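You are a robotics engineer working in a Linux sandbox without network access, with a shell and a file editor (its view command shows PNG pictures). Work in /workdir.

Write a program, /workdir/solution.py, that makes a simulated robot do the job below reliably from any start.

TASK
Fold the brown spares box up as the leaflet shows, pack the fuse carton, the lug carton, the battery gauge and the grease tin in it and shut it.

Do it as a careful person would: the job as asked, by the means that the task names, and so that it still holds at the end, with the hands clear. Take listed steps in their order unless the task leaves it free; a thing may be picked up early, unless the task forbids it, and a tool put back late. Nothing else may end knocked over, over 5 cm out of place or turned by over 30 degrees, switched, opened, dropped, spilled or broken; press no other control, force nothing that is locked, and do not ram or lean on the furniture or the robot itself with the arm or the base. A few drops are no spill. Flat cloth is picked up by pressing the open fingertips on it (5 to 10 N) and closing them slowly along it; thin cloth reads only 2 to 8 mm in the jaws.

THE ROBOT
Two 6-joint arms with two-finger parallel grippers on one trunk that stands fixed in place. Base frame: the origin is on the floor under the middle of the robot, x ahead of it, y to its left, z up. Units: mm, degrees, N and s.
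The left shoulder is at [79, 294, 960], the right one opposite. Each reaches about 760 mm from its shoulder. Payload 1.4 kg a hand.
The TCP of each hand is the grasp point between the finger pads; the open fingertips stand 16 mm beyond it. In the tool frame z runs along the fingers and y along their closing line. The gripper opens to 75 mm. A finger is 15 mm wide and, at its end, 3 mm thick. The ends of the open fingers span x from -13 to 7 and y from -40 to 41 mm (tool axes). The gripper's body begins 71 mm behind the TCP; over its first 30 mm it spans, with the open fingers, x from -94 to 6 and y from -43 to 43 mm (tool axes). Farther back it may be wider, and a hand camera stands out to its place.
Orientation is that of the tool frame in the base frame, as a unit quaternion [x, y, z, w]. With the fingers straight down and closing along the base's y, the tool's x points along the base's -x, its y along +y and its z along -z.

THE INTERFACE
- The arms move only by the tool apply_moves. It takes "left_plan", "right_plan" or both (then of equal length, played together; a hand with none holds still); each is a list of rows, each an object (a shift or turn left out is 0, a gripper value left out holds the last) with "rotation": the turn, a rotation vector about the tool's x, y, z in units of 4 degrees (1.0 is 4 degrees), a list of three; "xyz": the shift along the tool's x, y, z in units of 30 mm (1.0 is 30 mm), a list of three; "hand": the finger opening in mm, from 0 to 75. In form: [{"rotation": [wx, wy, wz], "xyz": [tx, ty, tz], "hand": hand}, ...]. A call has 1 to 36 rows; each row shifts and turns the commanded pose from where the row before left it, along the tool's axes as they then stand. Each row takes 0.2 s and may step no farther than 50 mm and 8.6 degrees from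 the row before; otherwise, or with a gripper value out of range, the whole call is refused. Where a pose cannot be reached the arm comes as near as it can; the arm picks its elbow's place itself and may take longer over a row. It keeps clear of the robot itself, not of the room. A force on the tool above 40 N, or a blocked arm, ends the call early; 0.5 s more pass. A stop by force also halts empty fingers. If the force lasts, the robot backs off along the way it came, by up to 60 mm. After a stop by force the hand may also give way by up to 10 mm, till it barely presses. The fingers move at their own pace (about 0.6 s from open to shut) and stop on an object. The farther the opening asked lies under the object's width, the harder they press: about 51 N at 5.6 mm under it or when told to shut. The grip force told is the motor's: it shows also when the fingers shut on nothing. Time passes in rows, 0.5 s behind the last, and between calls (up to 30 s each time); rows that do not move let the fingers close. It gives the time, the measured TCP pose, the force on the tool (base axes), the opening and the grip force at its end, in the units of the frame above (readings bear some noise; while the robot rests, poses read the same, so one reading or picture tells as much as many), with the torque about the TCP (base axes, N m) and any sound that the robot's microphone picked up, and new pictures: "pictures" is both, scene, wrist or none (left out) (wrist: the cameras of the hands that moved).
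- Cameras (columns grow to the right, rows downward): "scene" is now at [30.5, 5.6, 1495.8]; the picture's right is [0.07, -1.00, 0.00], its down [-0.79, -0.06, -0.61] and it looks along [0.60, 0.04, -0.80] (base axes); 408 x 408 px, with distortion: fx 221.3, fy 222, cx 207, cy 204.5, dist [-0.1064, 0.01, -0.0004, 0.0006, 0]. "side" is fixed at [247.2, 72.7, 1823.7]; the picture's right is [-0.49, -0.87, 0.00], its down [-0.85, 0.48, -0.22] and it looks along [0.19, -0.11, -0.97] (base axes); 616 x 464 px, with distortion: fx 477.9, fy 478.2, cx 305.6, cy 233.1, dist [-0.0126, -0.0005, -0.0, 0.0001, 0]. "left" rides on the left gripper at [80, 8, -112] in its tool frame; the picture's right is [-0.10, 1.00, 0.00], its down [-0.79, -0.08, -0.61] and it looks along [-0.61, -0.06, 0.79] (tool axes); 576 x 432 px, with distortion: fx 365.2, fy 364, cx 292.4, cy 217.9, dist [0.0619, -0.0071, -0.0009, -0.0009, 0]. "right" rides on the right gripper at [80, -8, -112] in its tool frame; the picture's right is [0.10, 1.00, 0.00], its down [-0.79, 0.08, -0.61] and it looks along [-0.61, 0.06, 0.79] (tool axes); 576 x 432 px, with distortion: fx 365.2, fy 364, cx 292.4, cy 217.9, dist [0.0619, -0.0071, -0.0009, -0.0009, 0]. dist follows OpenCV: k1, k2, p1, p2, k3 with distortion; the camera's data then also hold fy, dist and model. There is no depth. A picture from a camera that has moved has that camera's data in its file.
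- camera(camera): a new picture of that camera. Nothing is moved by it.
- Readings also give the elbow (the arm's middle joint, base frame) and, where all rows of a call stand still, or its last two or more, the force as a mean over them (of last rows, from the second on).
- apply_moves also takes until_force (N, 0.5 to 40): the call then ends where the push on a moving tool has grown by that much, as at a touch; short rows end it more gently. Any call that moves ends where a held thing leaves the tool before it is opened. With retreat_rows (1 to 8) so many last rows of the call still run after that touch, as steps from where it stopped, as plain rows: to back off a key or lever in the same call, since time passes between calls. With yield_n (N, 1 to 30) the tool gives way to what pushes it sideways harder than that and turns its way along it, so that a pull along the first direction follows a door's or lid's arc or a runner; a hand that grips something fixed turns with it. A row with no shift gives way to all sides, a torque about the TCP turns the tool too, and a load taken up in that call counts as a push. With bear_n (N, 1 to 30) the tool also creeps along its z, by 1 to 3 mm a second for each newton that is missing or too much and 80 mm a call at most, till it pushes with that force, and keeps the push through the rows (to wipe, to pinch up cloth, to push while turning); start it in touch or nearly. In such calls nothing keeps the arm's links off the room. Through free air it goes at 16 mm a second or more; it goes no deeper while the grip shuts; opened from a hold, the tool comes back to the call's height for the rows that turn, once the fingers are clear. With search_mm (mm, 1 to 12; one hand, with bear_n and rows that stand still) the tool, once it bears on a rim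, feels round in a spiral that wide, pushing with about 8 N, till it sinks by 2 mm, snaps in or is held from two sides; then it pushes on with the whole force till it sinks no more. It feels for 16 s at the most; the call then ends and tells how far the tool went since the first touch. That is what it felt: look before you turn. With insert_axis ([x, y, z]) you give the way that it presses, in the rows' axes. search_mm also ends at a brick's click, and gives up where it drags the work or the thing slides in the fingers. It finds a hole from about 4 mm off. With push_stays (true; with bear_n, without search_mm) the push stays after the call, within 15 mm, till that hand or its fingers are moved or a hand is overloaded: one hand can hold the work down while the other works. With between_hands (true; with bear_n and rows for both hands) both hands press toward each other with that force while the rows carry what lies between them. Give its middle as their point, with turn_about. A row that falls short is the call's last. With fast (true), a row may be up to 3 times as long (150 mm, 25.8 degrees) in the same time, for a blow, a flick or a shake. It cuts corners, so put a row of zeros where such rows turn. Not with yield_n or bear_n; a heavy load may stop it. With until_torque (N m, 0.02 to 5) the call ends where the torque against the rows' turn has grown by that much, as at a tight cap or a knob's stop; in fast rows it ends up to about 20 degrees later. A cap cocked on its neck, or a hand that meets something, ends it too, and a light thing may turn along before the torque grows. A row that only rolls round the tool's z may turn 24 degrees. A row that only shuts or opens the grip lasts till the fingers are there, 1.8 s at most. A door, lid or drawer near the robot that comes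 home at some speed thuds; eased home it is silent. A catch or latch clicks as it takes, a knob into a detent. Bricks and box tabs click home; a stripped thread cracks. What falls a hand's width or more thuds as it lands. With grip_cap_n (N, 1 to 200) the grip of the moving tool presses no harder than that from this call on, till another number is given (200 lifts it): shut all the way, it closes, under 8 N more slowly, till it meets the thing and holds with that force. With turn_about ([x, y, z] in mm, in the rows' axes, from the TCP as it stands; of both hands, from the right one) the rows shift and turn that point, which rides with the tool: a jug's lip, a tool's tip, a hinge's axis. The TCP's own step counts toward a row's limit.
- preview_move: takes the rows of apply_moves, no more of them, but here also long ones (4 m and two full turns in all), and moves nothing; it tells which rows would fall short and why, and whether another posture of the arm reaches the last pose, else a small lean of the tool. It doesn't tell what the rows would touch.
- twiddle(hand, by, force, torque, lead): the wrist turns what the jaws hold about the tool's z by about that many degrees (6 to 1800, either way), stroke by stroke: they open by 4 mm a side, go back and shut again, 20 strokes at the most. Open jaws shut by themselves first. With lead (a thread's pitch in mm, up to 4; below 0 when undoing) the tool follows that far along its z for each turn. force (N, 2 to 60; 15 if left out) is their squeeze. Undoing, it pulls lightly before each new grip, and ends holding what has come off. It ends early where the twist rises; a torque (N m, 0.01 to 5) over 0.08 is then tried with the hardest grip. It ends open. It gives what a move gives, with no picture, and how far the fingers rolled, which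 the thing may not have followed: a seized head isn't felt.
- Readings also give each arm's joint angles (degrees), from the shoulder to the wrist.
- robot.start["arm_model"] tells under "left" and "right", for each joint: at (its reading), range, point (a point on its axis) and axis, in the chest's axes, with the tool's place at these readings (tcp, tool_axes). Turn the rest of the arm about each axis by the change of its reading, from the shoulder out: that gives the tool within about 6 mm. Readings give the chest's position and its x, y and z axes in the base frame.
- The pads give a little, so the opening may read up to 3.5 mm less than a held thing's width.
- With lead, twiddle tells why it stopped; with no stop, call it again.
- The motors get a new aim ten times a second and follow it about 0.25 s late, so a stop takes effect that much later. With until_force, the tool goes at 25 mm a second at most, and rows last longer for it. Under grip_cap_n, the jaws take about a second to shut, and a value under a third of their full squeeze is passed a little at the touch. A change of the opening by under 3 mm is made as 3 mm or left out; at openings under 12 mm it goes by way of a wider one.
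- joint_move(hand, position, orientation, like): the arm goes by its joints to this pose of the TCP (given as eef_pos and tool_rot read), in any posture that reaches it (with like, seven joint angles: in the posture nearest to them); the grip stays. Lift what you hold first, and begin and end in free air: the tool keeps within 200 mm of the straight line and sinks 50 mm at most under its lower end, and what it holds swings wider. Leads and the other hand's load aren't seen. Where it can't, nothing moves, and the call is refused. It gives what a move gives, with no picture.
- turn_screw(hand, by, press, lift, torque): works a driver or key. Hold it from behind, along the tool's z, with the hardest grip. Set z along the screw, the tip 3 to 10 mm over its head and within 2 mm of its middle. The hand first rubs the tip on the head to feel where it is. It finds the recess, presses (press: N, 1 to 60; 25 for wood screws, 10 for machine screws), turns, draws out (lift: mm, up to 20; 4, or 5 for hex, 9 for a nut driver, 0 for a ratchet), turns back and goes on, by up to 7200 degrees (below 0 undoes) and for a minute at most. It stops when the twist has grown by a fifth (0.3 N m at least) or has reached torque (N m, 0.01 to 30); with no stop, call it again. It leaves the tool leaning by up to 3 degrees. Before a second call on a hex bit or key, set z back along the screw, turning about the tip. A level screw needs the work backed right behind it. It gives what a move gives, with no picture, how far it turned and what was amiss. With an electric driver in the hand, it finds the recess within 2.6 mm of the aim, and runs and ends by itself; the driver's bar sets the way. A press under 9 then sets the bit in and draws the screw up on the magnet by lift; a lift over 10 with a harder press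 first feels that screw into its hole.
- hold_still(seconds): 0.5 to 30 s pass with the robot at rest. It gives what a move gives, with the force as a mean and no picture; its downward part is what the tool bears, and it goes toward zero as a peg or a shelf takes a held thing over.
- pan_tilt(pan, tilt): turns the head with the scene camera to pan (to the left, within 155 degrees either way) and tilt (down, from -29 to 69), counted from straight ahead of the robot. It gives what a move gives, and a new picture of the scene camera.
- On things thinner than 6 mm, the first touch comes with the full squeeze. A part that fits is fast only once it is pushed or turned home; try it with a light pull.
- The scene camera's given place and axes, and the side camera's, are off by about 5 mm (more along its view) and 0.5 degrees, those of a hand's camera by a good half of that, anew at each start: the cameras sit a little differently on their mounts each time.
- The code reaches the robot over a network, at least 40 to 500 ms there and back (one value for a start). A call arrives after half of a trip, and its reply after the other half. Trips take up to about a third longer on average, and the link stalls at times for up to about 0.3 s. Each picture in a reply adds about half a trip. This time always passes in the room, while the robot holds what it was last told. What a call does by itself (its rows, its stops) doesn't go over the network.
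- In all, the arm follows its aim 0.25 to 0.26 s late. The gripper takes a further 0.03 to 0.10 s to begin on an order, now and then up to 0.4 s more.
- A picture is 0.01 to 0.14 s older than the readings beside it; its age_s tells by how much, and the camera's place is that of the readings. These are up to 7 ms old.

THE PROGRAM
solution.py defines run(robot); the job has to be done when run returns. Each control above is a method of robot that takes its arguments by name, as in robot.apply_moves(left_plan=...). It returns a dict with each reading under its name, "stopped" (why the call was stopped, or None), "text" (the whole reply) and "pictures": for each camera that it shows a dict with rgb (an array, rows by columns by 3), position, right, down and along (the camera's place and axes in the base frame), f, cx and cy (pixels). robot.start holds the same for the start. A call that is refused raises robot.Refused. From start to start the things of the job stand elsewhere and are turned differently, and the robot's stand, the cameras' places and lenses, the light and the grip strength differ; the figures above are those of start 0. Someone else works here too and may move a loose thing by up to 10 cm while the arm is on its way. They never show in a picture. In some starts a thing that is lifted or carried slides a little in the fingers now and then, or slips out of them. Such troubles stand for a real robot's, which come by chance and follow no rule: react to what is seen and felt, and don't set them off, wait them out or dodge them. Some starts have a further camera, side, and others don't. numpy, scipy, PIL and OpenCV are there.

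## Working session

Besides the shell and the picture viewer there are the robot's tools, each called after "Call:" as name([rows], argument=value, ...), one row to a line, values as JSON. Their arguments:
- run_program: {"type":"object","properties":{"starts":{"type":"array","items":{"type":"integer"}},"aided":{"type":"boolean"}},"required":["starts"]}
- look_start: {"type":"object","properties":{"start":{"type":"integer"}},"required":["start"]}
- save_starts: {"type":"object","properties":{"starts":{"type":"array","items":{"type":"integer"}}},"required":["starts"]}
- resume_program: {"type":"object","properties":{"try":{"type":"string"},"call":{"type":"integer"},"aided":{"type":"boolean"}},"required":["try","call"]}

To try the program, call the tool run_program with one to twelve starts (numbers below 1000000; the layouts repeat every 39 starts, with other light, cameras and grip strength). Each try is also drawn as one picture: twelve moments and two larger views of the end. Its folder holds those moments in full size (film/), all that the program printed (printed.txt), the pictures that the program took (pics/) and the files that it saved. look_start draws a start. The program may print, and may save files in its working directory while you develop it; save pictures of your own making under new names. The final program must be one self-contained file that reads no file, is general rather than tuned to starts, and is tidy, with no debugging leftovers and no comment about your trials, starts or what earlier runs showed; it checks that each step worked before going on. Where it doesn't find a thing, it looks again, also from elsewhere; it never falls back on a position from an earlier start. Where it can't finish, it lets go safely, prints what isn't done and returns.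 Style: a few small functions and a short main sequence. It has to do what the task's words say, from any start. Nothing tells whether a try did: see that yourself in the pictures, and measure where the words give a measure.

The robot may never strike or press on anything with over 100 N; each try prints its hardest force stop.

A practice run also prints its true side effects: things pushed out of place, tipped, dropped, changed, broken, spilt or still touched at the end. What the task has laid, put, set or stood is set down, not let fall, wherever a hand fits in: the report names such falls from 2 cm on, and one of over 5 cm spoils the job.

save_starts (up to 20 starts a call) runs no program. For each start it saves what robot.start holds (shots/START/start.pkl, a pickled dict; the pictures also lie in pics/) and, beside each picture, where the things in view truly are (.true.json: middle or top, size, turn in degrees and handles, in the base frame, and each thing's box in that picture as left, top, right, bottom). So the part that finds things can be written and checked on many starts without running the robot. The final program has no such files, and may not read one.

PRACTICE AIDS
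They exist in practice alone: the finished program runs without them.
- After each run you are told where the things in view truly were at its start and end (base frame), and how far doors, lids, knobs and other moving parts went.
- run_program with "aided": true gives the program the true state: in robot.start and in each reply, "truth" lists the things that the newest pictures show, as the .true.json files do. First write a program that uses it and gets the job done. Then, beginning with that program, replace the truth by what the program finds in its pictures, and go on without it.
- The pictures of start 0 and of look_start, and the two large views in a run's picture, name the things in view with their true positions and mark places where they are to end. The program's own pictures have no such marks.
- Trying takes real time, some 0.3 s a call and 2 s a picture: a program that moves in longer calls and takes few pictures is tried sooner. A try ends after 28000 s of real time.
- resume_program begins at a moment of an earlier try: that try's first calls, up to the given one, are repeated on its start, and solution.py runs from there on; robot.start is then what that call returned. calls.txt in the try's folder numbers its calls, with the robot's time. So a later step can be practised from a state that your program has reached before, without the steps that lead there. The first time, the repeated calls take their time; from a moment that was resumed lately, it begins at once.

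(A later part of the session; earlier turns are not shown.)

```bash
cd /workdir; cat src/j_roll.py
```

```text
class Push(Task):
    """Push panels up and over with one fingertip, while the other hand holds the base down.

    A row is the fingertip's place (inward from the base's crease, up), the hand's outward lean, its opening,
    and its force (inward, up)."""
    ways = [(.15 * abs(tilt) + .1 * abs(x), (x, outer, tilt))
            for x in (0, 25, -25) for outer in (1, -1) for tilt in (0, 15, -15)]

    def step(self, box, way, inward, up, lean, opening=0, push=0, rise=0):
        x, outer, tilt = way
        out, tip = box.way(0, self.end), box.at(x, self.end * (76.5 - inward), up)
        return with_tip(tip, astride(out, outer, tilt, -lean), opening, -outer).pushing(rise * EZ - push * out, tip)


def slope(angle):
    """A direction (inward, up), counted from straight out over the flat blank."""
    return vec(-cosd(angle), sind(angle))


def springy(rest):
    """By how many degrees a crease gives before it takes a new set."""
    return .56 * rest + 17


def crease_moment(rest, angle):
    """In N mm, for one of the long creases."""
    return 240 * np.clip((angle - rest) / springy(rest), 0, 1)


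class Roll(Push):
    """The front wall goes up, and its top and the inner wall over the ears, till the tabs click home."""
    hold, end, result = 15, -1, {'front': 90, 'top': 81, 'inner': 99, ('front ear', 1): 90, ('front ear', -1): 90}
    touches = 'base', *result
    # the angles of front wall, top and inner wall; the fingertip's depth past the edge, the lean and the opening
    RISE = (12, 0, 0, 18, 25, 0), (30, 0, 0, 19, 25, 0), (50, 0, 0, 19, 22, 10), (70, 0, 0, 18, 18, 30), (86, 0, 0, 17, 14, 44)
    OVER = ((90, 42, 10, 14, 12, 48), (90, 55, 13, 14, 10, 48), (90, 69, 16, 14, 10, 48),
            (89, 84, 18, 13, 8, 48), (88, 90, 31, 12, 4, 44), (88, 90, 48, 11, -2, 44))

    def __init__(self, after):
        self.after = after

    def __str__(self):
        return 'rolling the front wall over'

    def done(self, box):
        return box.angles['front'] > 80 and box.angles['top'] + box.angles['inner'] > 120

    def row(self, rests, front, top, inner, depth, lean, opening):
        knee = 48.2 * slope(front)
        edge = knee + 6.7 * slope(front + top) + 46.6 * slope(front + top + inner)
        face = max(front + top + inner, 99 - lean)
        tip = edge - depth * slope(face) - 3 * slope(face + 90)
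        levers = np.array([(-y, x) for x, y in (tip if face > 99 - lean else edge) - np.array([(0, 0), knee])])
        against_ears = np.interp(top + inner, (85, 120), (40, 0))
        force = np.linalg.solve(-levers, (crease_moment(rests[0], front) + against_ears, crease_moment(rests[1], top)))
        return tip[0], max(4, tip[1] + HALF), lean, opening, *force

    def rows(self, box):
        rests = vec(*(box.angles[name] for name in ('front', 'top', 'inner'))) if self.ready() else vec(0, 19, 0)
        inward, up = self.row(rests, *np.maximum(rests, (0, 10, 0)), 18, 25, 0)[:2]
        rows = [(inward - 20, up + 45, 25), (inward - 20, up + 6, 25), (inward - 18, up, 25), (inward, up, 25, 0, .7)]
        for state in [state for state in self.RISE if state[0] > rests[0]] + list(self.OVER):
            share = min(.65, .43 + rests[1] / 90, crease_moment(rests[0], state[0]) / 260)
            loaded = np.minimum(rests + springy(rests) * share * vec(0, 1, .8), 90)
            rows.append(self.row(rests, *np.maximum(state[:3], loaded), *state[3:]))
        return rows

    def path(self, box, way):
        rows = self.rows(box)
        return [self.step(box, way, *row) for row in rows[:1] + rows[:1:-2][::-1] + [(10, 17, -22, 18, 3, -12), (12, 75, 0, 35)]]

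    def footing(self, way):
        return [(way[0], y) for y in (-200, 0, 70)]

    def holds(self, box, way):
        return [(way[0] + x, y) for y in (25, 45) for x in (0, 25, -25)]

    def do(self, world, arm, way, hold):
        box = approach(world, arm, self.path(world.box, way)[0])
        rows, world.before = self.rows(box), {'front': 51, 'top': 48, 'inner': 8}

        def go(*rows, pace=6):
            """Gives how much too high the fingertip ends."""
            arm.go(*(self.step(box, way, *row) for row in rows), pace=pace)
            rprobe(world, arm, box, way)
            return (arm.pose().tip(-way[1]) - arm.step.tip(-way[1]))[2]
        go(rows[1], pace=15)
        if go(*rows[2:-5]) < -13 or go(*rows[-5:]) > 12:
            world.box = box.bent({'front': 48, 'top': 20, 'inner': 2})
            raise Trouble('the inner wall did not go over the ears')
        arm.clicked = False
        for _ in range(6):
            with suppress(Trouble):
                world.other(arm).go(hold)
                self.click(arm, go)
            arm.grip = 0
            if arm.clicked:
                world.before = {}
                break
        go((12, 17, -20, 35))
        go((12, 75, 0, 35), pace=12)

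    def click(self, arm, go):
        """Squeeze the inner wall up to the front wall, then roll the fingers so that its tabs go down into the base."""
        go((12, 19, -16, 28, 2, -2))
        arm.grip = 50
        go(*[(10, 19, -16, 15, 3, -1)] * 3, (10, 19, 2, 15, 3, -1), pace=14)
        if arm.width < 14 and not arm.clicked:
            up = 17 + np.clip(go((10, 17, -10, 15, 3, -4)) - 2, 0, 10)
            go((10, up, -10, 15, 3, -12), (10, up, -22, 18, 3, -12), pace=4)
            for arm.grip in (25, 14):
                go(*[(10, up, -22, 18, 3, -12)] * 3)


class Lift(Handle):
    """Raise the lid off the table by its flap."""
    hold = 10

    def __init__(self, after):
        super().__init__('flap', 0, after)
        self.touches, self.result = ['flap'], {'back': 19, 'lid': 0, 'flap': 46}

    def __str__(self):
        return 'raising the lid'

    def done(self, box):
        return box.angles['back'] + box.angles['lid'] > 14

    def raised(self, box, way, angle, force=1.5, flap=60, moment=0):
        box = box.bent({'back': .85 * angle, 'lid': .15 * angle})
        return self.step(box, way, flap, 3).pushing(force * box.way(0, 0, 1, 'lid'), moment=moment * box.way(1, 0))

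    def path(self, box, way):
        return super().path(box, way)[::2] + [self.raised(box, way, angle) for angle in (35, 66)]

    def holds(self, box, way):
        return [(x, y) for y in (30, 0, 55) for x in (0, 45, -45)]

    def do(self, world, arm, way, hold):
        box = self.take(world, arm, way)
        arm.go(*(self.raised(box, way, angle) for angle in np.linspace(6, 66, 11)), pace=10)
        if box.angles['flap'] > 56:
            arm.go(self.raised(box, way, 64, 2.3, 22, -.22), pace=6)
        arm.go(*(self.raised(box, way, angle, 0, 52) for angle in (54, 42, 30)))
        arm.grip = 0
        arm.go(arm.step.but(opening=55))
        arm.go(arm.step.back(45))


def by_ridge(back, lid, angle, along):
    """A fingertip's place (inward, up) against a face that leaves the ridge of lid and flap at this angle."""
    return vec(0, HALF) + 48.1 * slope(back) + 143 * slope(back + lid) + along * slope(angle) - 3 * slope(angle + 90)


class Raise(Push):
    """Push the lid on till the back wall stands."""
    hold, end, expected, farthest, result = 10, 1, (20, 0), 116, {'back': 40, 'lid': 8}
    touches = 'back', 'lid', 'flap'
    # the lid's angle from the table, and the hand's lean
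    STATES = (40, 45), (62, 40), (84, 32), (102, 25), (116, 25)

    def __init__(self, after):
        self.after = after

    def __str__(self):
        return 'raising the back wall'

    def done(self, box):
        return box.angles['back'] > 32

    def rests(self, box):
        return vec(box.angles['back'], box.angles['lid']) if self.ready() else vec(*self.expected)

    def creases(self, box, angle):
        """How the back wall and the lid share an angle when the lid is pushed."""
        rests = self.rests(box)
        gives = springy(rests) * (1, .8)
        back = min(90, angle - rests[1] - gives[1] * np.clip((angle - rests.sum()) / gives.sum(), 0, 1))
        return back, angle - back

    def row(self, box, angle, lean, force=0):
        """The fingertip 20 mm under the ridge, pushing square to the lid."""
        tip = by_ridge(*self.creases(box, angle), max(angle, 105 - lean), -20)
        return *tip, lean, 0, *force * slope(max(angle, 50) + 90)

    def rows(self, box):
        rest = self.rests(box).sum()
        inward, up, lean = self.row(box, rest, np.interp(rest, *zip(*self.STATES)))[:3]
        return [(inward - 55, up + 30, lean), (inward - 30, up, lean), (inward, up, lean, 0, .7, 0)] + [
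            self.row(box, *state, 1.6) for state in self.STATES if state[0] > rest + 8]

    def path(self, box, way):
        return [self.step(box, way, *row) for row in self.rows(box)]

    def swept(self, box):
        return box.bent(dict(zip(('back', 'lid'), self.creases(box, self.farthest))))

    def holds(self, box, way):
        return [(x, y) for y in (-10, 2, -22) for x in (0, 40, -40)]

    def push(self, world, arm, way):
        box = approach(world, arm, self.path(world.box, way)[0])
        arm.go(*Raise.path(self, box, way), pace=8)
        return box

    def do(self, world, arm, way, hold):
        box = self.push(world, arm, way)
        arm.go(*(self.step(box, way, *self.row(box, *state)) for state in self.STATES[3:0:-1]))
        arm.go(arm.step.but(box.way(0, 45, 15)))


class Tuck(Push):
    """An upright finger bends the flap of the lowered lid by its edge, till that stands inside the front wall."""
    end, touches, lid, FLAPS = 1, list(PANELS), 152, (30, 60, 74, 86, 97)
    ways = [(.15 * abs(tilt), (0, outer, tilt)) for outer in (1, -1) for tilt in (0, 15, -15, 30, -30)]

    def at(self, box, way, flap):
        flap = max(flap, box.angles['flap'])
        inward, up = by_ridge(89, self.lid - 89, self.lid + flap, 39.4)
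        force = .72 * crease_moment(box.angles['flap'], flap) / 39.4 / max(.5, -sind(self.lid + flap))
        return self.step(box, way, inward, max(up - 22, 58), -6, 0, -force)

    def path(self, box, way):
        steps = [self.at(box, way, flap) for flap in self.FLAPS]
        return [steps[0].but(box.way(0, -30, 40)), steps[0].but(box.way(0, -14))] + steps


class Shut(Raise):
    """Bring the lid down with a fingertip on its middle, and press it home while the other hand tucks the flap in."""
    touches = 'back', 'lid', 'flap', 'top', 'inner', 'front', ('wing', 1), ('wing', -1)
    ways = [way for way in Push.ways if not way[1][0]]
    expected, farthest, held, result, jammed = (40, 7), 125, -5, {'back': 88, 'lid': 93, 'flap': 86}, False
    # the lid's angle, and the force on it (inward, up) that bends its crease from RADIUS off
    DOWN, RADIUS = {116: (3, -1.5), 125: (2.2, -3.5), 140: (1.5, -2.6), Tuck.lid: (1, -2.3)}, 67

    def __str__(self):
        return 'shutting the lid'

    def done(self, box):
        return box.angles['back'] + box.angles['lid'] > 170 and not self.jammed

    def on_lid(self, box, way, angle, push, rise, radius=RADIUS):
        tip = by_ridge(*self.creases(box, angle), angle, radius - 143)
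        return self.step(box, way, *tip, np.interp(angle, (125, 155), (25, 38)), 0, push, rise)

    def lowered(self, box, way, angle, radius=RADIUS):
        load = crease_moment(self.rests(box)[1], self.creases(box, angle)[1]) / 240 * self.RADIUS / radius
        return self.on_lid(box, way, angle, *(load * np.interp(angle, list(self.DOWN), f) for f in zip(*self.DOWN.values())), radius)

    def path(self, box, way):
        return super().path(box, way) + [self.lowered(box, way, angle) for angle in self.DOWN] + [
            self.on_lid(box, way, *row) for row in ((Tuck.lid, 5, -7), (174, 5, -13), (182, 2, -16))]

    def limits(self, world, places):
        return way_rooms(world, Tuck(), places).max(2)[:, ::-1, None]

    def holds(self, box, way):
        return [(x, y, 19) for y in (-24, -36) for x in (-32, 32, -46, 46)]

    def tucking_way(self, world, arm, anchor):
        tuck, i = Tuck(), world.arms.index(arm)
        near = [apart(arm, stack(tuck.path(world.box, way)), world.other(arm), anchor).min() for _, way in tuck.ways]
        rooms = np.minimum(way_rooms(world, tuck, vec(*world.box.place)[None])[0, i], np.add(near, 12))
        return tuck.ways[np.argmax(rooms - tuck.costs()[i])][1]

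    def felt(self, box, arm):
        """The lid's angle by the fingertip on it, and how far that is from the lid's crease."""
        back = self.creases(box, Tuck.lid)[0]
        _, y, z = (arm.pose().tip() - box.bent({'back': back}).at(0, 124.6, HALF, 'back')) @ box.R
        return 180 - np.degrees(np.arctan2(z, -y)), np.clip(np.hypot(y, z), 45, 80)

    def lower(self, world, box, arm, way):
        """Bring the lid to the angle for tucking; the other hand's camera follows the box, which may slide."""
        aim = self.felt(box, arm)[0]
        for _ in range(6):
            world.box = box.bent(dict(zip(('back', 'lid'), self.creases(box, self.felt(box, arm)[0]))))
            box = box.moved(*world.look(world.other(arm)).place)
            angle, radius = self.felt(box, arm)
            probe(world, arm, box, way[1], world.other(arm), vec(angle, radius))
            if abs(angle - Tuck.lid) < 4:
                break
            aim = min(aim + min(15, Tuck.lid - angle), 166)
            arm.go(self.lowered(box, way, aim, radius), pace=6)
        return box, radius

    def tuck(self, box, arm, way, radius, helper, steps):
        """The hands squeeze lid and flap together, and the lid goes down; gives whether the flap's edge went in."""
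        trim, start, lag = ZERO, arm.step, arm.pose().tip() - arm.step.tip()

        def squeeze(step, lid, down, further=0):
            force = (step.force + .17 * trim) @ box.R[:, 1]
            play({arm: [lid.but().pushing(box.way(0, -1 - .7 * force, -min(17, down * self.RADIUS / radius + .7 * force)))],
                  helper: [step.but(trim).pushing(step.force + .4 * min(6, down - 3) * EZ)]}, 4)
            slid, high = ((arm.pose().tip() - arm.step.tip() - lag) @ box.R)[1:]
            short = (step.tip() - helper.pose().tip()) @ box.R + (further + slid - np.clip(slid, -2, 3)) * EY
            probe(WORLD, arm, box, way[1], helper, np.r_[short, slid, high, force])
            return short, high
        helper.go(*steps[1:3], pace=8)
        for step in steps[3:]:
            trim = trim - (trim @ box.R[:, 1]) * box.R[:, 1] / 2
            for _ in range(6):
                short, _ = squeeze(step, start, 2.3)
                enough = short[1] < (2 if step is steps[-1] else 7)
                trim = trim + box.way(0, np.clip(short[1], -5, 7 * (not enough)), np.clip(short[2], -5, 5))
                if enough:
                    break
        for k in range(7):
            short, high = squeeze(step, self.on_lid(box, way, 174, 0, 0, radius), 9 + k * .7, k)
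            if high < 6 * radius / self.RADIUS:
                play({arm: [self.on_lid(box, way, 174, 2, -10, radius)], helper: [helper.step.but(box.way(0, -8, 4))]}, 5)
                return True
            trim = trim + box.way(0, np.clip(short[1] + 1.2, 0, 6))
        play({arm: [start], helper: [step]}, 4)
        helper.go(*steps[-2:0:-1], pace=8)
        return False

    def do(self, world, arm, way, hold):
        globals()['WORLD'] = world
        box, helper = self.push(world, arm, way), world.other(arm)
        arm.go(*(self.lowered(box, way, angle) for angle in (116, 125)), pace=6)
        helper.go(helper.step.but(), pace=4)
        helper.go(helper.step.back(55))
        world.box = self.swept(box)
        helper_way = self.tucking_way(world, helper, self.path(box, way)[-3])
        travel(world, helper, Tuck().path(box, helper_way)[0])
        for _ in range(2):
            box, radius = self.lower(world, box, arm, way)
            steps = Tuck().path(box, helper_way)
            inside = self.tuck(box, arm, way, radius, helper, steps)
            helper.go(steps[0])
            if inside:
                break
        else:
            park(world, helper)
            arm.go(*(self.lowered(box, way, angle, radius).but() for angle in (140, 125, 116)), pace=8)
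            world.box = box.bent({'back': 50, 'lid': 35})
            raise Trouble('the flap did not go in')
        arm.go(*[self.on_lid(box, way, 182, 2, -16, radius)] * 4, pace=4)
        probe(world, arm, box, way[1], helper, vec(*self.felt(box, arm)))
        if self.felt(box, arm)[0] < 174:
            self.jammed, self.tries = True, 0
        park(world, helper)
        lift_off(arm)
```

```bash
cd /workdir; cat src/k_items.py src/l_pack.py
```

```text
# ---------------------------------------------------------------- the items
# name: length, width and height; its place in the box (x, y, yaw)

ITEMS = {'fuse carton': ((70, 45, 18), (-38, 33, 90)), 'lug carton': ((65, 48, 20), (38, 35, 90)),
         'battery gauge': ((58, 42, 20), (-35, -29, 0)), 'grease tin': ((50, 50, 19), (37, -27, 90))}


def likeness(view, name, pixel):
    """From -3 to 3: how much each pixel has an item's colour; lettering is filled in."""
    red, green, blue = np.moveaxis(view.rgb / (view.rgb.sum(2, keepdims=True) + 30), 2, 0)
    lime = 2 * green - red - blue - .045
    like = {'fuse carton': (red - green - .17) / .11, 'grease tin': least(lime / .04, (red - green - .015) / .025),
            'lug carton': least(lime / .05, (green - red + .01) / .03),
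            'battery gauge': np.log((62 + 33 * (1.5 - abs(red - blue) / .04).clip(0, 1)) / (view.rgb.max(2) + 4)) / .35}[name]
    like, letters = (like + 0 * view.brown).clip(-3, 3).astype(np.float32), np.ones((int(3 / pixel) + 5 | 1,) * 2)
    return np.maximum(like, cv2.morphologyEx(np.nan_to_num(like, nan=-3), cv2.MORPH_CLOSE, letters))


class Item:
    """A thing to pack, and where it lies."""

    def __init__(self, name, x, y, yaw, floor=TABLE):
        self.name, self.floor, self.size = name, floor, vec(*ITEMS[name][0])
        self.x, self.y, self.yaw = self.place = vec(x, y, yaw)
        self.round = self.size[0] == self.size[1]

    def rim(self):
        """Points round the item's outline, and the way out at each."""
        if self.round:
            out = turned(np.arange(0, 360, 10)[:, None] * EZ)[..., 0]
            return out * self.size[0] / 2, out
        out = np.repeat([EX, EY, -EX, -EY], 9, axis=0)
        return (out + cross(EZ, out) * np.tile(np.linspace(-.85, .85, 9), 4)[:, None]) * self.size / 2, out

    def balls(self):
        rim, out = self.rim()
        return with_radii(placed(self.place[None], rim - 9 * out)[0] + (self.floor + 11) * EZ, 11)

    def fitted(self, view, reach, turn=90):
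        """The item where its outline best fits a picture, within a reach of this place, and how well (0 to 1)."""
        pixel, turn = norm(view.t - (self.x, self.y, self.floor)) / view.f[0], 0 if self.round else turn
        like, (rim, out), best = likeness(view, self.name, pixel), self.rim(), self.place
        for part in (1, .3, .1, .03):
            steps = np.linspace(-part, part, 13 if part == 1 else 7)
            tried = best + np.array(list(itertools.product(reach * steps, reach * steps, np.unique(turn * steps))))
            P, n = placed(tried, rim) + self.floor * EZ, placed(tried, out, True)
            P[..., 2] += self.size[2] * (dot(view.t - P, n) < 0)
            d = max(pixel, reach * part / 6, 1)
            inner, near_in, near_out, outer = (sample(like, view.pixels(P + k * d * n)) for k in (-1.3, -.5, .5, 1.3))
            fit = least(inner + .7, (inner - outer) / 1.3, .8).clip(-.3) + .2 * (near_in - near_out).clip(-1, 1)
            score = np.nan_to_num(fit, nan=.3).mean(1)
            best = tried[score.argmax()]
        return Item(self.name, *best, self.floor), score.max()

    def width(self, turn):
        return self.size[int(turn % 180 == 0)]

    def turns(self, width=None):
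        """The hand's turns against the item at which the jaws can take it, or take it across this width."""
        return [turn for turn in range(0, 360, 30 if self.round else 90)
                if self.width(turn) < 66 and width in (None, self.width(turn))]

    def grasp(self, way, spare=0, up=0):
        """The hand about the item: turned against it, tilted about the closing line, and wider by spare."""
        turn, tilt = way
        R = turned((self.yaw + turn) * EZ) @ turned(tilt * EY) @ DOWN
        contact = vec(self.x, self.y, self.floor + 11.5 + 4 * abs(sind(tilt)) + up)
        return Step(contact - R @ vec(-1, 0, 9), R, min(75, self.width(turn) + spare))

    def hover(self, way):
        return self.grasp(way, 40, 20).back(55)


def spot_item(view, name, allowed):
    """The best place for an item anywhere on these cells of the table, and how well it fits there."""
    like = likeness(view, name, (view.t[2] - TABLE) / view.f[0])
    like = np.nan_to_num(sample(like, view.pixels(GRID + 14 * EZ)) + .3).clip(0, 1)
    like = cv2.morphologyEx(like, cv2.MORPH_CLOSE, np.ones((7, 7)))
    score, found = (2 * cv2.blur(like, (11, 11)) - 1.5 * cv2.blur(like, (27, 27))) * allowed, []
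    for _ in range(5):
        i, j = np.unravel_index(score.argmax(), score.shape)
        found.append(Item(name, *GRID[i, j, :2], 0).fitted(view, 18))
        score[max(i - 12, 0):i + 13, max(j - 12, 0):j + 13] = 0
    return max(found, key=lambda option: option[1])


def find_item(views, table, name, last):
    """An item where it was last seen, or else anywhere in these views; None if it is not seen."""
    options = itertools.chain((last.fitted(view, 12, 30) for view in views[:1] if last),
                              (spot_item(view, name, table.before_leaflet(GRID)) for view in views))
    return next((item for item, fit in options if fit > .66), None)
def other_items(world, item):
    return np.array([other.balls() for other in world.items.values() if other.name != item.name])


def grasp_rooms(world, item, ways):
    """The room that each arm has to take or set down an item in each of these ways."""
    steps = stack([stack([item.grasp(way, 24), item.grasp(way, 24, 75), item.hover(way)]) for way in ways])
    others, hands = other_items(world, item), hand_balls(*steps.parts[:3])
    fixed = 3 * np.minimum(world.box.gap(hands, world.box.flat()), gap(hands, others) + 2)
    return np.array([np.minimum(fixed, arm_room(world, arm, steps, items=others)).min(-1) for arm in world.arms])


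def pick(world, arm, name, ways):
    """Take an item in the best of these ways, and lift it."""
    for _ in range(4):
        item = world.items[name]
        rooms = grasp_rooms(world, item, ways)[world.arms.index(arm)]
        if rooms.max() < 0:
            break
        way = ways[rooms.argmax()]
        travel(world, arm, item.hover(way))
        seen = world.look_at(arm, item)
        if norm((seen.place - item.place) * (1, 1, .5)) < 20:
            arm.go(seen.grasp(way, 24, 25), pace=15)
            arm.go(seen.grasp(way, 24), pace=5)
            arm.grip = 22
            arm.wait(7)
            arm.go(seen.grasp(way, 0, 75), pace=10)
            check_grip(arm, item, way)
            arm.taken = world.items.pop(name), way
            return
    raise Trouble('the %s could not be picked up' % name)


def check_grip(arm, item, way):
    if abs(arm.width + 1 - item.width(way[0])) > 5:
        raise Trouble('the %s is not in the fingers' % item.name)


def lowers(arm, item, way, up):
    """Whether a held item comes down freely to this height over a place."""
    arm.go(item.grasp(way, 0, up), pace=6)
    check_grip(arm, item, way)
    print(' v%.0f' % (arm.pose().p[2] - arm.step.p[2]), end='')
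    return arm.pose().p[2] < arm.step.p[2] + 8


def set_down(arm, item, way):
    """Lower a held item till it stands, and let go."""
    arm.go(item.grasp(way, 0, 4), pace=8)
    lowers(arm, item, way, -3)
    arm.grip, arm.taken = 0, None
    arm.go(item.grasp(way, 10), pace=3)
    arm.wait(2)
    arm.go(item.grasp(way, 10, 30), item.grasp(way, 10, 75), pace=12)


def put_down(world, arm, item, way):
    check_grip(arm, item, way)
    travel(world, arm, item.grasp(way, 0, 75), 25)
    set_down(arm, item, way)


class Pack(Task):
    """Lower an item into the box where there is most room, and slide it back to its place."""
    touches, TILTS = ['base'], (0, 15, -15, 30, -30)

    def __init__(self, world, name, after):
        self.world, self.name, self.after = world, name, after
        self.item = self.berth(Box(0, 0, 0))
        self.ways = [(.2 * abs(tilt), (turn - self.item.yaw, tilt)) for turn in (90, 270) for tilt in self.TILTS]

    def __str__(self):
        return 'packing the ' + self.name

    def done(self, box):
        return self.name in self.world.packed

    def berth(self, box, short=0):
        x, y, yaw = ITEMS[self.name][1]
        return Item(self.name, *box.at(x, y - short)[:2], box.yaw + yaw, TABLE + 2 * HALF)

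    def path(self, box, way):
        return [self.berth(box, short).grasp(way, 10, up) for short, up in ((8, 75), (8, 30), (0, 0))]

    def picks(self, way):
        return [(turn, way[1]) for turn in self.item.turns(self.item.width(way[0]))]

    def limits(self, world, places):
        box, body = world.box.moved(0, 0, 0), [name for name in PANELS if 'back' not in lineage(name)]
        by_lid = [box.gap(hand_balls(*self.path(box, way)[-1].parts[:3]), body) - 8 for _, way in self.ways]
        picking = [grasp_rooms(world, world.items[self.name], self.picks(way)).max(1) for _, way in self.ways]
        return np.minimum(np.transpose(picking), 2 * np.array(by_lid))

    def awkward(self, item, need=AMPLE):
        return grasp_rooms(self.world, item, self.picks(self.ways[0][1])).max() < need

    def holds_already(self, item):
        """Whether the item lies in the box: at its place, or where no hand can get at it."""
        box = self.world.box
        place = ((vec(item.x, item.y, 0) - box.t) @ box.R)[:2]
        near = (abs(place - self.item.place[:2] - (0, 3)) < 12).all()
        return (abs(place) < (85, 62)).all() and (near or self.awkward(item, ENOUGH))

    def enter(self, arm, box, way):
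        """Find a way down between the front wall and what is packed; gives the item's place at the bottom."""
        short = 22 if self.item.y > 0 else 8
        for _ in range(4):
            place = self.berth(box, short)
            arm.go(place.grasp(way, 0, 60), pace=12)
            if not lowers(arm, place, way, 30):
                short -= 7
            elif not lowers(arm, place, way, 4):
                short += 7
            else:
                return self.berth(box, short - 8 if self.item.y < 0 else 0)
            arm.go(place.grasp(way, 0, 60), pace=12)
        raise Trouble('the %s does not go into the box' % self.name)

    def do(self, world, arm, way, _):
        pick(world, arm, self.name, self.picks(way))
        travel(world, arm, self.path(world.box, way)[0], 25)
        place = self.enter(arm, world.look(arm), way)
        set_down(arm, place, way)
        arm.go(place.grasp(way, 40, 75))
        seen, fit = place.fitted(HandView(arm), 20, 20)
        print(' packed', ((seen.place - place.place) @ world.box.R).round(), '%.2f' % fit, end='')
        if fit > .42 and self.holds_already(seen):
            world.packed.add(self.name)
        elif fit > .42:
            world.items[self.name] = seen


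def set_aside(world, arm, ways, there, way):
    pick(world, arm, there.name, ways)
    put_down(world, arm, there, way)
    park(world, arm)


def drawing_near(world, item):
    """A move that draws an item toward an arm and away from the box, or None."""
    top, root = vec(item.x, item.y, TABLE + item.size[2]), ROOTS['left' if item.y > world.box.y else 'right']
    shifts, others = 80 * turned(np.arange(0, 360, 20)[:, None] * EZ)[..., 0], other_items(world, item)
    ends = with_radii(top + shifts, 40)[:, None]
    merit = least(world.box.gap(ends), gap(ends, others) + 50, top[0] + shifts[:, 0] - world.table.edge, 110)
    shift = shifts[np.argmax(merit - norm(top + shifts - root).clip(480))]
    grip = best_tow(world, top[None], shift, others)
    return grip and partial(tow, world, *grip, shift)


def clearing(world, item, path):
    """A move that takes an item within easy reach and out of the way of the box on this path, or None."""
    ways = [(turn, tilt) for turn in item.turns() for tilt in (0, 15, -15, 30, -30, 45, -45)]
    rooms = grasp_rooms(world, item, ways)
    if rooms.max() < ENOUGH:
        return drawing_near(world, item)
    i, k = np.unravel_index((rooms - [.3 * abs(tilt) for _, tilt in ways] + 99 * (rooms >= ENOUGH)).argmax(), rooms.shape)
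    arm, ways = world.arms[i], [(turn, ways[k][1]) for turn in item.turns(item.width(ways[k][0]))]
    spots = GRID[::8, ::8][world.free[::8, ::8]]
    clear = world.box.moved(0, 0, 0).gap(unplaced(path, with_radii(spots, 46)[None])[:, :, None]).min(0)
    clear = np.minimum(clear, gap(with_radii(spots, 0)[:, None], other_items(world, item)))
    merit = np.minimum(clear, 150) + .3 * abs(spots[:, 1]) - abs(norm((spots - arm.root)[:, :2]) - 380)
    for need, spot in itertools.product((AMPLE, ENOUGH), [spots[k] for k in np.argsort(-merit) if clear[k] > 55][:15]):
        for yaw in range(0, 180, 30):
            there = Item(item.name, *spot[:2], yaw)
            room = grasp_rooms(world, there, ways)[i]
            if room.max() > need and (need < AMPLE or not Pack(world, item.name, []).awkward(there)):
                return partial(set_aside, world, arm, ways, there, ways[room.argmax()])


def all_tasks(world):
    lifts = [Pinch(('side', s), 48, 35, 24) for s in (1, -1)]
    sides = [Wall(lift.name, 82, [lift], .8, 2) for lift in lifts]
    ears = [Ear((name, s), 78, sides) for name in ('front ear', 'back ear') for s in (1, -1)]
    top = TopPinch(ears[:2], ears[2:])
    front = Roll([top])
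    starts = [Pinch(name, 39.2, 33, 15, [front]) for name in (('wing', 1), ('wing', -1), 'flap')]
    wings = [Wall(start.name, 82, [start], 1, 20) for start in starts[:2]]
    lift = Lift(starts + wings + ears[2:])
    back = Raise([lift])
    packs = [Pack(world, name, [back]) for name in list(ITEMS)[:2]]
    packs += [Pack(world, name, [behind]) for name, behind in zip(list(ITEMS)[2:], packs)]
    return lifts + sides + ears + [top, front] + starts + wings + [lift, back] + packs + [Shut(packs)]
```

```bash
cd /workdir; cat src/m_work.py src/n_start.py src/z_main.py; cat dev/common.py dev/t14.py
```

```text
# ---------------------------------------------------------------- the job

class World:
    """The robot, and what it knows of the things before it."""

    def __init__(self, robot):
        self.robot, self.arms = robot, [Arm(robot, side) for side in ROOTS]
        for arm in self.arms:
            arm.pair = self.arms
        self.gains = self.head = self.table = self.box = self.free = None
        self.items, self.packed, self.heading, self.before, self.rng = {}, set(), [], {}, np.random.default_rng(0)

    def other(self, arm):
        return self.arms[arm is self.arms[0]]

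    def view(self, arm=None):
        """A new picture of a hand's camera, or else the head's, with the arms blanked out."""
        view = HandView(arm) if arm else View(shoot(self.robot, 'scene'), self.gains)
        view.table_edge = self.table.edge
        if self.head and not arm:
            view.R, view.t = self.head
        for other in self.arms:
            if other is not arm:
                view.hide(other.balls(other.pose()))
        return view

    def views(self):
        return [self.view()] + [self.view(arm) for arm in self.arms]

    def more_views(self):
        """Pictures from hands held over the box."""
        views = []
        for arm in self.arms:
            for step in viewpoints(self, arm, 3):
                travel(self, arm, step)
                views.append(self.view(arm))
            park(self, arm)
        return views

    def survey(self):
        """Find the box, its folds and the items anew, with the arms parked."""
        views = self.views()
        box = find_box(views, self.table, self.box, self.before) or find_box(self.views(), self.table, self.box, self.before)
        if not box:
            raise Trouble('the box cannot be made out')
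        self.box, self.before = box, {}
        for name in [name for name in ITEMS if name not in self.packed]:
            last = self.items.get(name)
            item = find_item(views, self.table, name, last) or last or find_item(self.more_views(), self.table, name, last)
            if not item:
                raise Trouble('the %s is nowhere to be seen' % name)
            self.items[name] = item
            if Pack(self, name, []).holds_already(item):
                self.packed.add(self.items.pop(name).name)
        self.free = free_cells(views[0], self.table, self.item_balls())

    def look(self, arm):
        """The box's place as a hand close to it sees it."""
        raised = {name: 2 for name, angle in self.box.angles.items() if abs(angle) > 3}
        seen = fit_box([self.view(arm)], self.box, (2.5, .6), (1, .2), raised, (24, 16, 10, 6, 4, 3))
        if agrees(seen):
            self.box = self.box.moved(*seen.place)
        elif not agrees(fit_box([self.view()], self.box, (1, .3), (1, .1), reaches=(2, 2))):
            raise Trouble('the box is not where it was')
        return self.box

    def look_at(self, arm, item):
        """Where a loose item lies, as the hand over it sees it; an arm at full stretch may misjudge its own height."""
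        view = HandView(arm)
        seen, fit = item.fitted(view, 24, 45)
        if fit < .7:
            options = [Item(item.name, *item.place, TABLE + dz).fitted(view, 24, 45) for dz in (-4, 4, -8, 8, -12, 12)]
            options += [(seen, fit), spot_item(view, item.name, norm(GRID[..., :2] - item.place[:2]) < 150)]
            seen, fit = max(options, key=lambda option: option[1] - .015 * abs(option[0].floor - TABLE))
        print(' look_at', (seen.place - item.place).round(), seen.floor, '%.2f' % fit, end='')
        if fit < .55:
            del self.items[item.name]
            raise Trouble('the %s is not where it was' % item.name)
        place = seen.x, seen.y, item.yaw + wrap(2 * (seen.yaw - item.yaw)) / 2 * (not item.round)
        self.items[item.name] = Item(item.name, *place)
        return Item(item.name, *place, seen.floor)

    def item_balls(self):
        return np.array([(item.x, item.y, TABLE - 8, 46) for item in self.items.values()]).reshape(-1, 4)


def go_home(world):
    """From the start's posture, straight to where the arms are parked."""
    paths = {arm: np.linspace(arm.angles(arm.step), arm.angles(arm.home), 9)[1:] for arm in world.arms}
    play({arm: [Step(*chain(arm.root, q)[:2], 75) for q in path] for arm, path in paths.items()}, 32)


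def let_go(world):
    """Put back what is carried, open the hands, lift them clear and park them."""
    for arm in world.arms:
        if arm.taken:
            with suppress(Trouble):
                put_down(world, arm, *arm.taken)
            arm.taken = None
        if norm(arm.step.p - arm.home.p) > 10:
            arm.grip, opening = 0, min(75, arm.width + 16 * (arm.width > 1))
            for distance, pace in ((0, 12), (25, 12), (25, 30)):
                with suppress(Trouble):
                    arm.go(arm.step.back(distance).but(.4 * distance * EZ, opening), pace=pace)
    park(world, *world.arms)


def perform(world, task, i, k, hold):
    arm, holder = world.arms[i], world.arms[1 - i]
    world.heading, task.tried = [], task.tried + ((i, k),)
    world.before = {name: world.box.angles[name] for name in task.result}
    if hold:
        press_down(world, holder, hold)
    task.do(world, arm, task.ways[k][1], hold)
    world.box = world.box.bent(task.result)
    park(world, arm)
    if holder.step.force.any():
        lift_off(holder)
    park(world, holder)


def moves(world, tasks):
    """What could be done next, best first: a task that is due, or moving a thing so that one can be done."""
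    due, start = [task for task in tasks if task.ready()], vec(*world.box.place)
    for task in due:
        plan = best_plan(world, world.box, task, ENOUGH)
        yield plan and partial(perform, world, task, *plan)
    for task in due:
        if isinstance(task, Pack) and task.awkward(world.items[task.name]):
            yield clearing(world, world.items[task.name], start[None])
    routes, shoves = Routes(world), []
    kept = [1] if world.heading and 25 < routes.far[1] < np.inf else []
    for k in itertools.chain(kept, itertools.islice(good_places(world, tasks, routes), 14)):
        path = routes.path(k)
        move, part = sliding(world, path) or (None, None)
        if move:
            rooms = lying_room(world, part)[2]
            blocking = list(itertools.compress(world.items.values(), (rooms[1:] < 0).any(0) | (rooms[-1] < 40)))
            world.heading = [path[-1]] if blocking or len(part) < len(path) else []
            yield clearing(world, blocking[0], path[::-2]) if blocking else move
            shoves.append(move)
    world.heading = []
    yield from shoves


def unfinished(world, tasks):
    """The tasks that are neither seen to be done nor overtaken by a later one that is."""
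    for task in reversed(tasks):
        task.finished = task.done(world.box) or any(later.finished for later in tasks if task in later.after)
    return [task for task in tasks if not task.finished]


def advance(world, tasks):
    """Look, and do the next thing that is due; gives whether there was one."""
    world.survey()
    pending = unfinished(world, tasks)
    if not pending or any(len(task.tried) >= task.tries for task in pending):
        return False
    move = next(filter(None, moves(world, pending)), None)
    if not move:
        raise Trouble('the arms cannot reach for ' + str(pending[0]))
    note(world, move)
    move()
    return True


def work(world, tasks):
    """Go on till nothing is left to do; what goes wrong is looked at and tried anew."""
    troubles = 0
    for _ in range(120):
        try:
            if not advance(world, tasks):
                return
        except Trouble as trouble:
            troubles += 1
            if troubles > 12:
                raise
            print(' again:', trouble, end='')
            let_go(world)
def find_blank(world):
    """Find the flat blank in the head's picture, and set that camera's pose by it."""
    for _ in range(3):
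        world.head = None
        view = world.view()
        rough = locate(view, world.table, Box(400, 0, 0), range(-180, 180, 3))
        world.box = fit_box([view], rough, (10, 3), (5, .5), reaches=(8, 6, 4, 3, 3))
        world.head = view.R, view.t
        if agrees(world.box) and world.box.support > 120:
            return
    raise Trouble('the blank is not to be seen')


def prepare(world):
    """Find the table, the blank and the items, and learn where the arms truly are."""
    picture = shoot(world.robot, 'scene')
    world.gains = white_balance(picture)
    world.table = Table(View(picture, world.gains))
    find_blank(world)
    view = world.view()
    world.items = {name: item for name in ITEMS for item in [find_item([view], world.table, name, None)] if item}
    for arm in world.arms:
        arm.gains = white_balance(shoot(world.robot, arm.side))
        for _ in range(3):
            lay = vec(*world.box.place)
            misfit = calibrate(world, arm)
            world.box = find_box([world.view()], world.table, world.box, {}) or world.box
            if misfit < 1.5 and slide_length(lay, vec(*world.box.place)) < 6:
                break
        else:
            raise Trouble('the %s arm could not be calibrated' % arm.side)
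def run(robot):
    world = World(robot)
    tasks = all_tasks(world)
    try:
        go_home(world)
        prepare(world)
        work(world, tasks)
    except Exception as trouble:
        print('Stopped:', trouble)
    try:
        let_go(world)
    except Trouble as trouble:
        print('The arms could not be parked:', trouble)
    left = [str(task) for task in tasks if not task.finished]
    print('Not done: ' + ', '.join(left) if left else 'The box is folded, packed and shut.')
import pickle,os,time
np.set_printoptions(suppress=True,linewidth=200,precision=1)
SHORT={'inner wall':'iw','wall top':'wt','front wall':'fw','right front ear':'rfe','left front ear':'lfe','right back ear':'rbe','left back ear':'lbe','right side':'rs','left side':'ls','back wall':'bw','lid':'lid','lid flap':'flap','right lid wing':'rw','left lid wing':'lw'}
KEY={'iw':'inner','wt':'top','fw':'front','rfe':('front ear',1),'lfe':('front ear',-1),'rbe':('back ear',1),'lbe':('back ear',-1),'rs':('side',1),'ls':('side',-1),'bw':'back','lid':'lid','flap':'flap','rw':('wing',1),'lw':('wing',-1)}
ITEM_NAMES=('fuse carton','lug carton','battery gauge','grease tin')
def things(o):
    t=o.get('truth'); t=t if isinstance(t,list) else t['things']
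    return {x['name'].replace('brown spares box','').strip():x for x in t}
LAST={}; SEEN={}
def mine(t):
    a,b=LAST.get('frame',(ZERO,ZERO)); d=wrap(b[2]-a[2]); return b+turned(d*EZ)@vec(*(t['centre'][:2]-a[:2]),0)+EZ*(t['yaw']+d-b[2])
def true_box():
    T=LAST; return Box(*mine(T['']),{KEY[v]:T[k]['now'] for k,v in SHORT.items() if k in T})
PLACE=[ZERO]
def report(tag='',full=False):
    T=LAST; now={v:round(T[k]['now']) for k,v in SHORT.items() if k in T}; p=vec(*T['']['centre'][:2],T['']['yaw'])
    ch=[f"{v}={a}" for v,a in now.items() if abs(a-SEEN.get(v,0))>1.5 or full and a]; SEEN.update({v:a for v,a in now.items() if abs(a-SEEN.get(v,0))>1.5})
    if norm((p-PLACE[0])*(1,1,2))>3 or full: ch.insert(0,'%d,%d,%d'%tuple(p)); PLACE[0]=p
    print(' %s[%s%s]'%(tag,' '.join(ch),' tilt%s'%T['']['tilt'] if T['']['tilt'] else ''),end='')
def show(world,tag='',cam=None,full=False):
    world.robot.camera(camera=cam or ('side' if world.side else 'scene')); report(tag,full); return true_box()
def packed_view(view):
    pic=view.pic
    return dict(pic={**pic,'rgb':cv2.imencode('.png',pic['rgb'])[1]},R=view.start[0],t=view.start[1],hidden=np.packbits(np.isnan(view.brown)),gains=view.gains,side=view.side)
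def keep(world,kind,views,old,before,**more):
    b=true_box()
    pickle.dump(dict(kind=kind,views=[packed_view(v) for v in views],prior=(old.place,old.angles),true=(b.place,b.angles),before=before,found=(world.box.place,world.box.angles),
        items={n:mine(LAST[n]) for n in ITEM_NAMES if n in LAST},doing=getattr(world,'doing',''),table=world.table.__dict__,**more),open('look_%04d.pkl'%world.robot.n,'wb'))
def extra(o,n=150):
    return ' | '.join(l for l in o['text'].split('\n') if not l.startswith(('time','left_','right_','chest','head','left joints','right joints','stops so far')))[:n]
def say(arm,box,tag=''):
    s=arm.pose(); print(tag,arm.side[0],'tip',(s.tip()-box.t)@box.R,'err',(s.tip()-arm.step.tip())@box.R,turn_of(s.R@arm.step.R.T)@box.R,'w %.1f'%arm.width,'g%.0f'%arm.reply[arm.side+'_gripper_force'],extra(arm.reply),end='')
def describe(world,move):
    f,a=move.func,move.args
    if f is perform:
        _,task,i,k,h=a; arm,way=world.arms[i],task.ways[k][1]; return 'DO %s %s %s %s'%(task,arm.side[0],np.hstack(way).round().astype(int),'' if h is None else ((h.tip()-world.box.t)@world.box.R).round())
    if f is slide: return 'SLIDE %s %s %s'%(a[2].side[0],a[1].name[1],a[-1][-1].round())
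    if f is tow: return 'TOW %s %s %s'%(a[1].side[0],a[2].tip().round(),a[3].round())
    return 'ASIDE %s %s'%(a[3].name,a[3].place)
def note(world,move):
    world.doing=describe(world,move); print('\n%d t%.0f'%(world.robot.n,max(a.reply['time'] for a in world.arms)),world.doing,end='')
    if getattr(world,'auto',None): save(world)
def near_yaw(b,old): return b.moved(b.x,b.y,old.yaw+wrap(b.yaw-old.yaw)) if old else b
def probe(world,arm,box,rear,helper,short=None):
    robot=world.robot
    robot.camera(camera='side' if world.side else 'scene')
    T=LAST; b=true_box(); s=arm.pose(); at=lambda p:((p-b.t)@b.R)[1:].round()
    print('\n  %d'%robot.n,' '.join('%s%.0f'%(SHORT[k]*(k in robot.fresh) or '?',T[k]['now']) for k in ('back wall','lid','lid flap')),'box',((b.t-box.t)@box.R)[:2].round(),'%.0f'%wrap(b.yaw-box.yaw),
        'A',at(s.tip()),'B',at(helper.pose().tip()),'edge',at(b.at(0,307,HALF,'flap')),'' if short is None else short.round(),end='')
RealWorld=World
class World(RealWorld):
    shot=[]
    def __init__(s,robot):
        RealWorld.__init__(s,robot); s.side='side' in robot.start['pictures']; s.auto=True
    def view(s,arm=None):
        v=RealWorld.view(s,arm); v.pic=s.robot.pic; v.start=v.R,v.t; v.gains=arm.gains if arm else s.gains; v.side=arm and arm.side; s.shot=s.shot[-11:]+[v]; return v
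    def look(s,arm):
        s.shot=[]; old=s.box
        try: return RealWorld.look(s,arm)
        finally: keep(s,'look',s.shot,old,s.before); d=(s.box.t-true_box().t)@s.box.R; print(' L%d,%d%s'%(round(d[0]),round(d[1]),'?'*(len(s.shot)-1)),end='')
    def survey(s):
        s.shot=[]; old,before=s.box,s.before
        try: RealWorld.survey(s)
        finally:
            keep(s,'survey',s.shot,old,before); report(); t=true_box(); b=s.box; d=(b.t-t.t)@b.R; dy=wrap(b.yaw-t.yaw)
            off=['%s=%.0f'%(v,b.angles[k]) for v,k in KEY.items() if abs(b.angles[k]-t.angles[k])>5 or k in before and v not in('iw',) and len(before)==1 and abs(b.angles[k]-t.angles[k])>3]
            if norm(d[:2])>4 or abs(dy)>1.5: off.insert(0,'e%.0f,%.0f,%.0f'%(d[0],d[1],dy))
            for n,i in s.items.items():
                if n in LAST and norm((i.place-mine(LAST[n]))[:2])>14: off.append('%s off %.0f'%(n[:3],norm((i.place-mine(LAST[n]))[:2])))
            if len(s.shot)>3: off.append('views%d'%len(s.shot))
            if off: print(' {%s}'%' '.join(off),end='')
_calibrate=calibrate
def calibrate(world,arm):
    m=_calibrate(world,arm); print(' cal %s %.2f'%(arm.side[0],m),end=''); return m
class Counted:
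    def __init__(s,r): s.r=r; s.n=0; s.bad=0; s.start=r.start; s.Refused=r.Refused
    def __getattr__(s,k):
        f=getattr(s.r,k)
        def g(**kw):
            s.n+=1; o=f(**kw)
            if k=='camera':
                s.pic=o['pictures'][kw['camera']]
                if o.get('truth'): s.fresh=things(o); LAST.update(s.fresh)
            if o.get('stopped') or (k!='preview_move' and 'out of reach' in o.get('text','')) or 'leant' in o.get('text',''):
                left='left the tool' in (o.get('stopped') or ''); print(' ~' if left else ' !!%d %s'%(s.n,extra(o,150).replace('approached as far as the arm can','').replace('the force on the tool passed its limit at','').replace('(the readings are from after the stop)','').split('; the comm')[0]),end=''); s.bad+=not left; assert s.bad<15
            for sound in ('click','thud','crack'):
                if sound in o.get('text',''): print(' *'+sound,end='')
            return o
        return g
def save(world):
    r=world.robot; d=[{k:(v.parts if isinstance(v,Step) else v) for k,v in a.__dict__.items() if k not in('robot','path','pair')} for a in world.arms]
    for x in d: x['reply']={k:v for k,v in x['reply'].items() if k!='pictures'}
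    os.makedirs('/workdir/dev/ck',exist_ok=True); b=world.box
    W=dict(gains=world.gains,side=world.side,head=world.head,packed=world.packed,heading=world.heading)
    pickle.dump((d,dict(LAST),r.n,world.table.__dict__,W,(b.place,b.angles),{n:i.place for n,i in world.items.items()},[t.tried for t in TASKS]),open('/workdir/dev/ck/%s_%d.pkl'%(os.path.basename(os.getcwd()).replace('_start','s'),r.n),'wb'))
TASKS=[]
def restore(robot,name):
    d,last,n,T,W,box,items,tried=pickle.load(open('/workdir/dev/ck/%s.pkl'%name,'rb')); LAST.update(last); robot.n=n
    w=World.__new__(World); w.robot=robot; w.arms=[]; w.before={}; w.rng=np.random.default_rng(n); w.auto=True; w.table=Table.__new__(Table); w.table.__dict__.update(T); w.__dict__.update(W)
    w.box=Box(*box[0],box[1]); w.items={n:Item(n,*p) for n,p in items.items()}
    for x in d:
        a=Arm.__new__(Arm); a.creep=0; a.taken=None; a.__dict__.update(x); a.robot=robot; a.step=Step(*x['step']); a.home=Step(*x['home']); a.parked=a.balls(a.home,HAND_OUTLINE)[2:]; w.arms.append(a); a.pair=w.arms
    TASKS[:]=all_tasks(w)
    for t,k in zip(TASKS,tried): t.tried=k
    return w
def begin(robot):
    w=World(robot); TASKS[:]=all_tasks(w); go_home(w); prepare(w); t=vec(*true_box().place); LAST['frame']=t,vec(*w.box.place); print(' frame',(w.box.place-t).round(1),'edge',w.table.edge,end=''); return w
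def run(robot):
    try: trial(Counted(robot))
    except Exception:
        import traceback; traceback.print_exc(file=__import__('sys').stdout)
    print('\n'*2500)
def rprobe(world,arm,box,way):
    robot=world.robot; o=arm.reply; robot.camera(camera='side' if world.side else 'scene'); T=LAST; b=true_box(); s=arm.pose()
    at=lambda p:((p-b.t)@b.R+76.5*EY)[1:].round()
    print('\n  %d'%robot.n,','.join('%.0f%s'%(T[k]['now'],'?'*(k not in robot.fresh)) for k in ('front wall','wall top','inner wall')),'in',at(s.tip(-way[1])),'out',at(s.tip(way[1])),'cmd',at(arm.step.tip(-way[1])),
      'lean%.0f'%np.degrees(np.arcsin(s.R[:,2]@b.R[:,1])),'w%.1f g%.0f'%(arm.width,o[arm.side+'_gripper_force']),'F',(vec(*o[arm.side+'_force'])@b.R).round(),'tab',at(b.at(50,-180.7,HALF,'inner')),'z%.0f'%T['']['centre'][2],T['']['tilt'],end='')
def trial(robot):
    w=begin(robot); count=[0]
    def limited(world,move,f=note):
        f(world,move); count[0]+=move.func is not perform
        assert count[0]<32 and (move.func is not perform or len(move.args[1].tried)<(8 if isinstance(move.args[1],Pinch) else 3)) and world.arms[0].reply['time']<3000
    globals()['note']=limited
    work(w,TASKS); print(); show(w,'end',full=True)
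```

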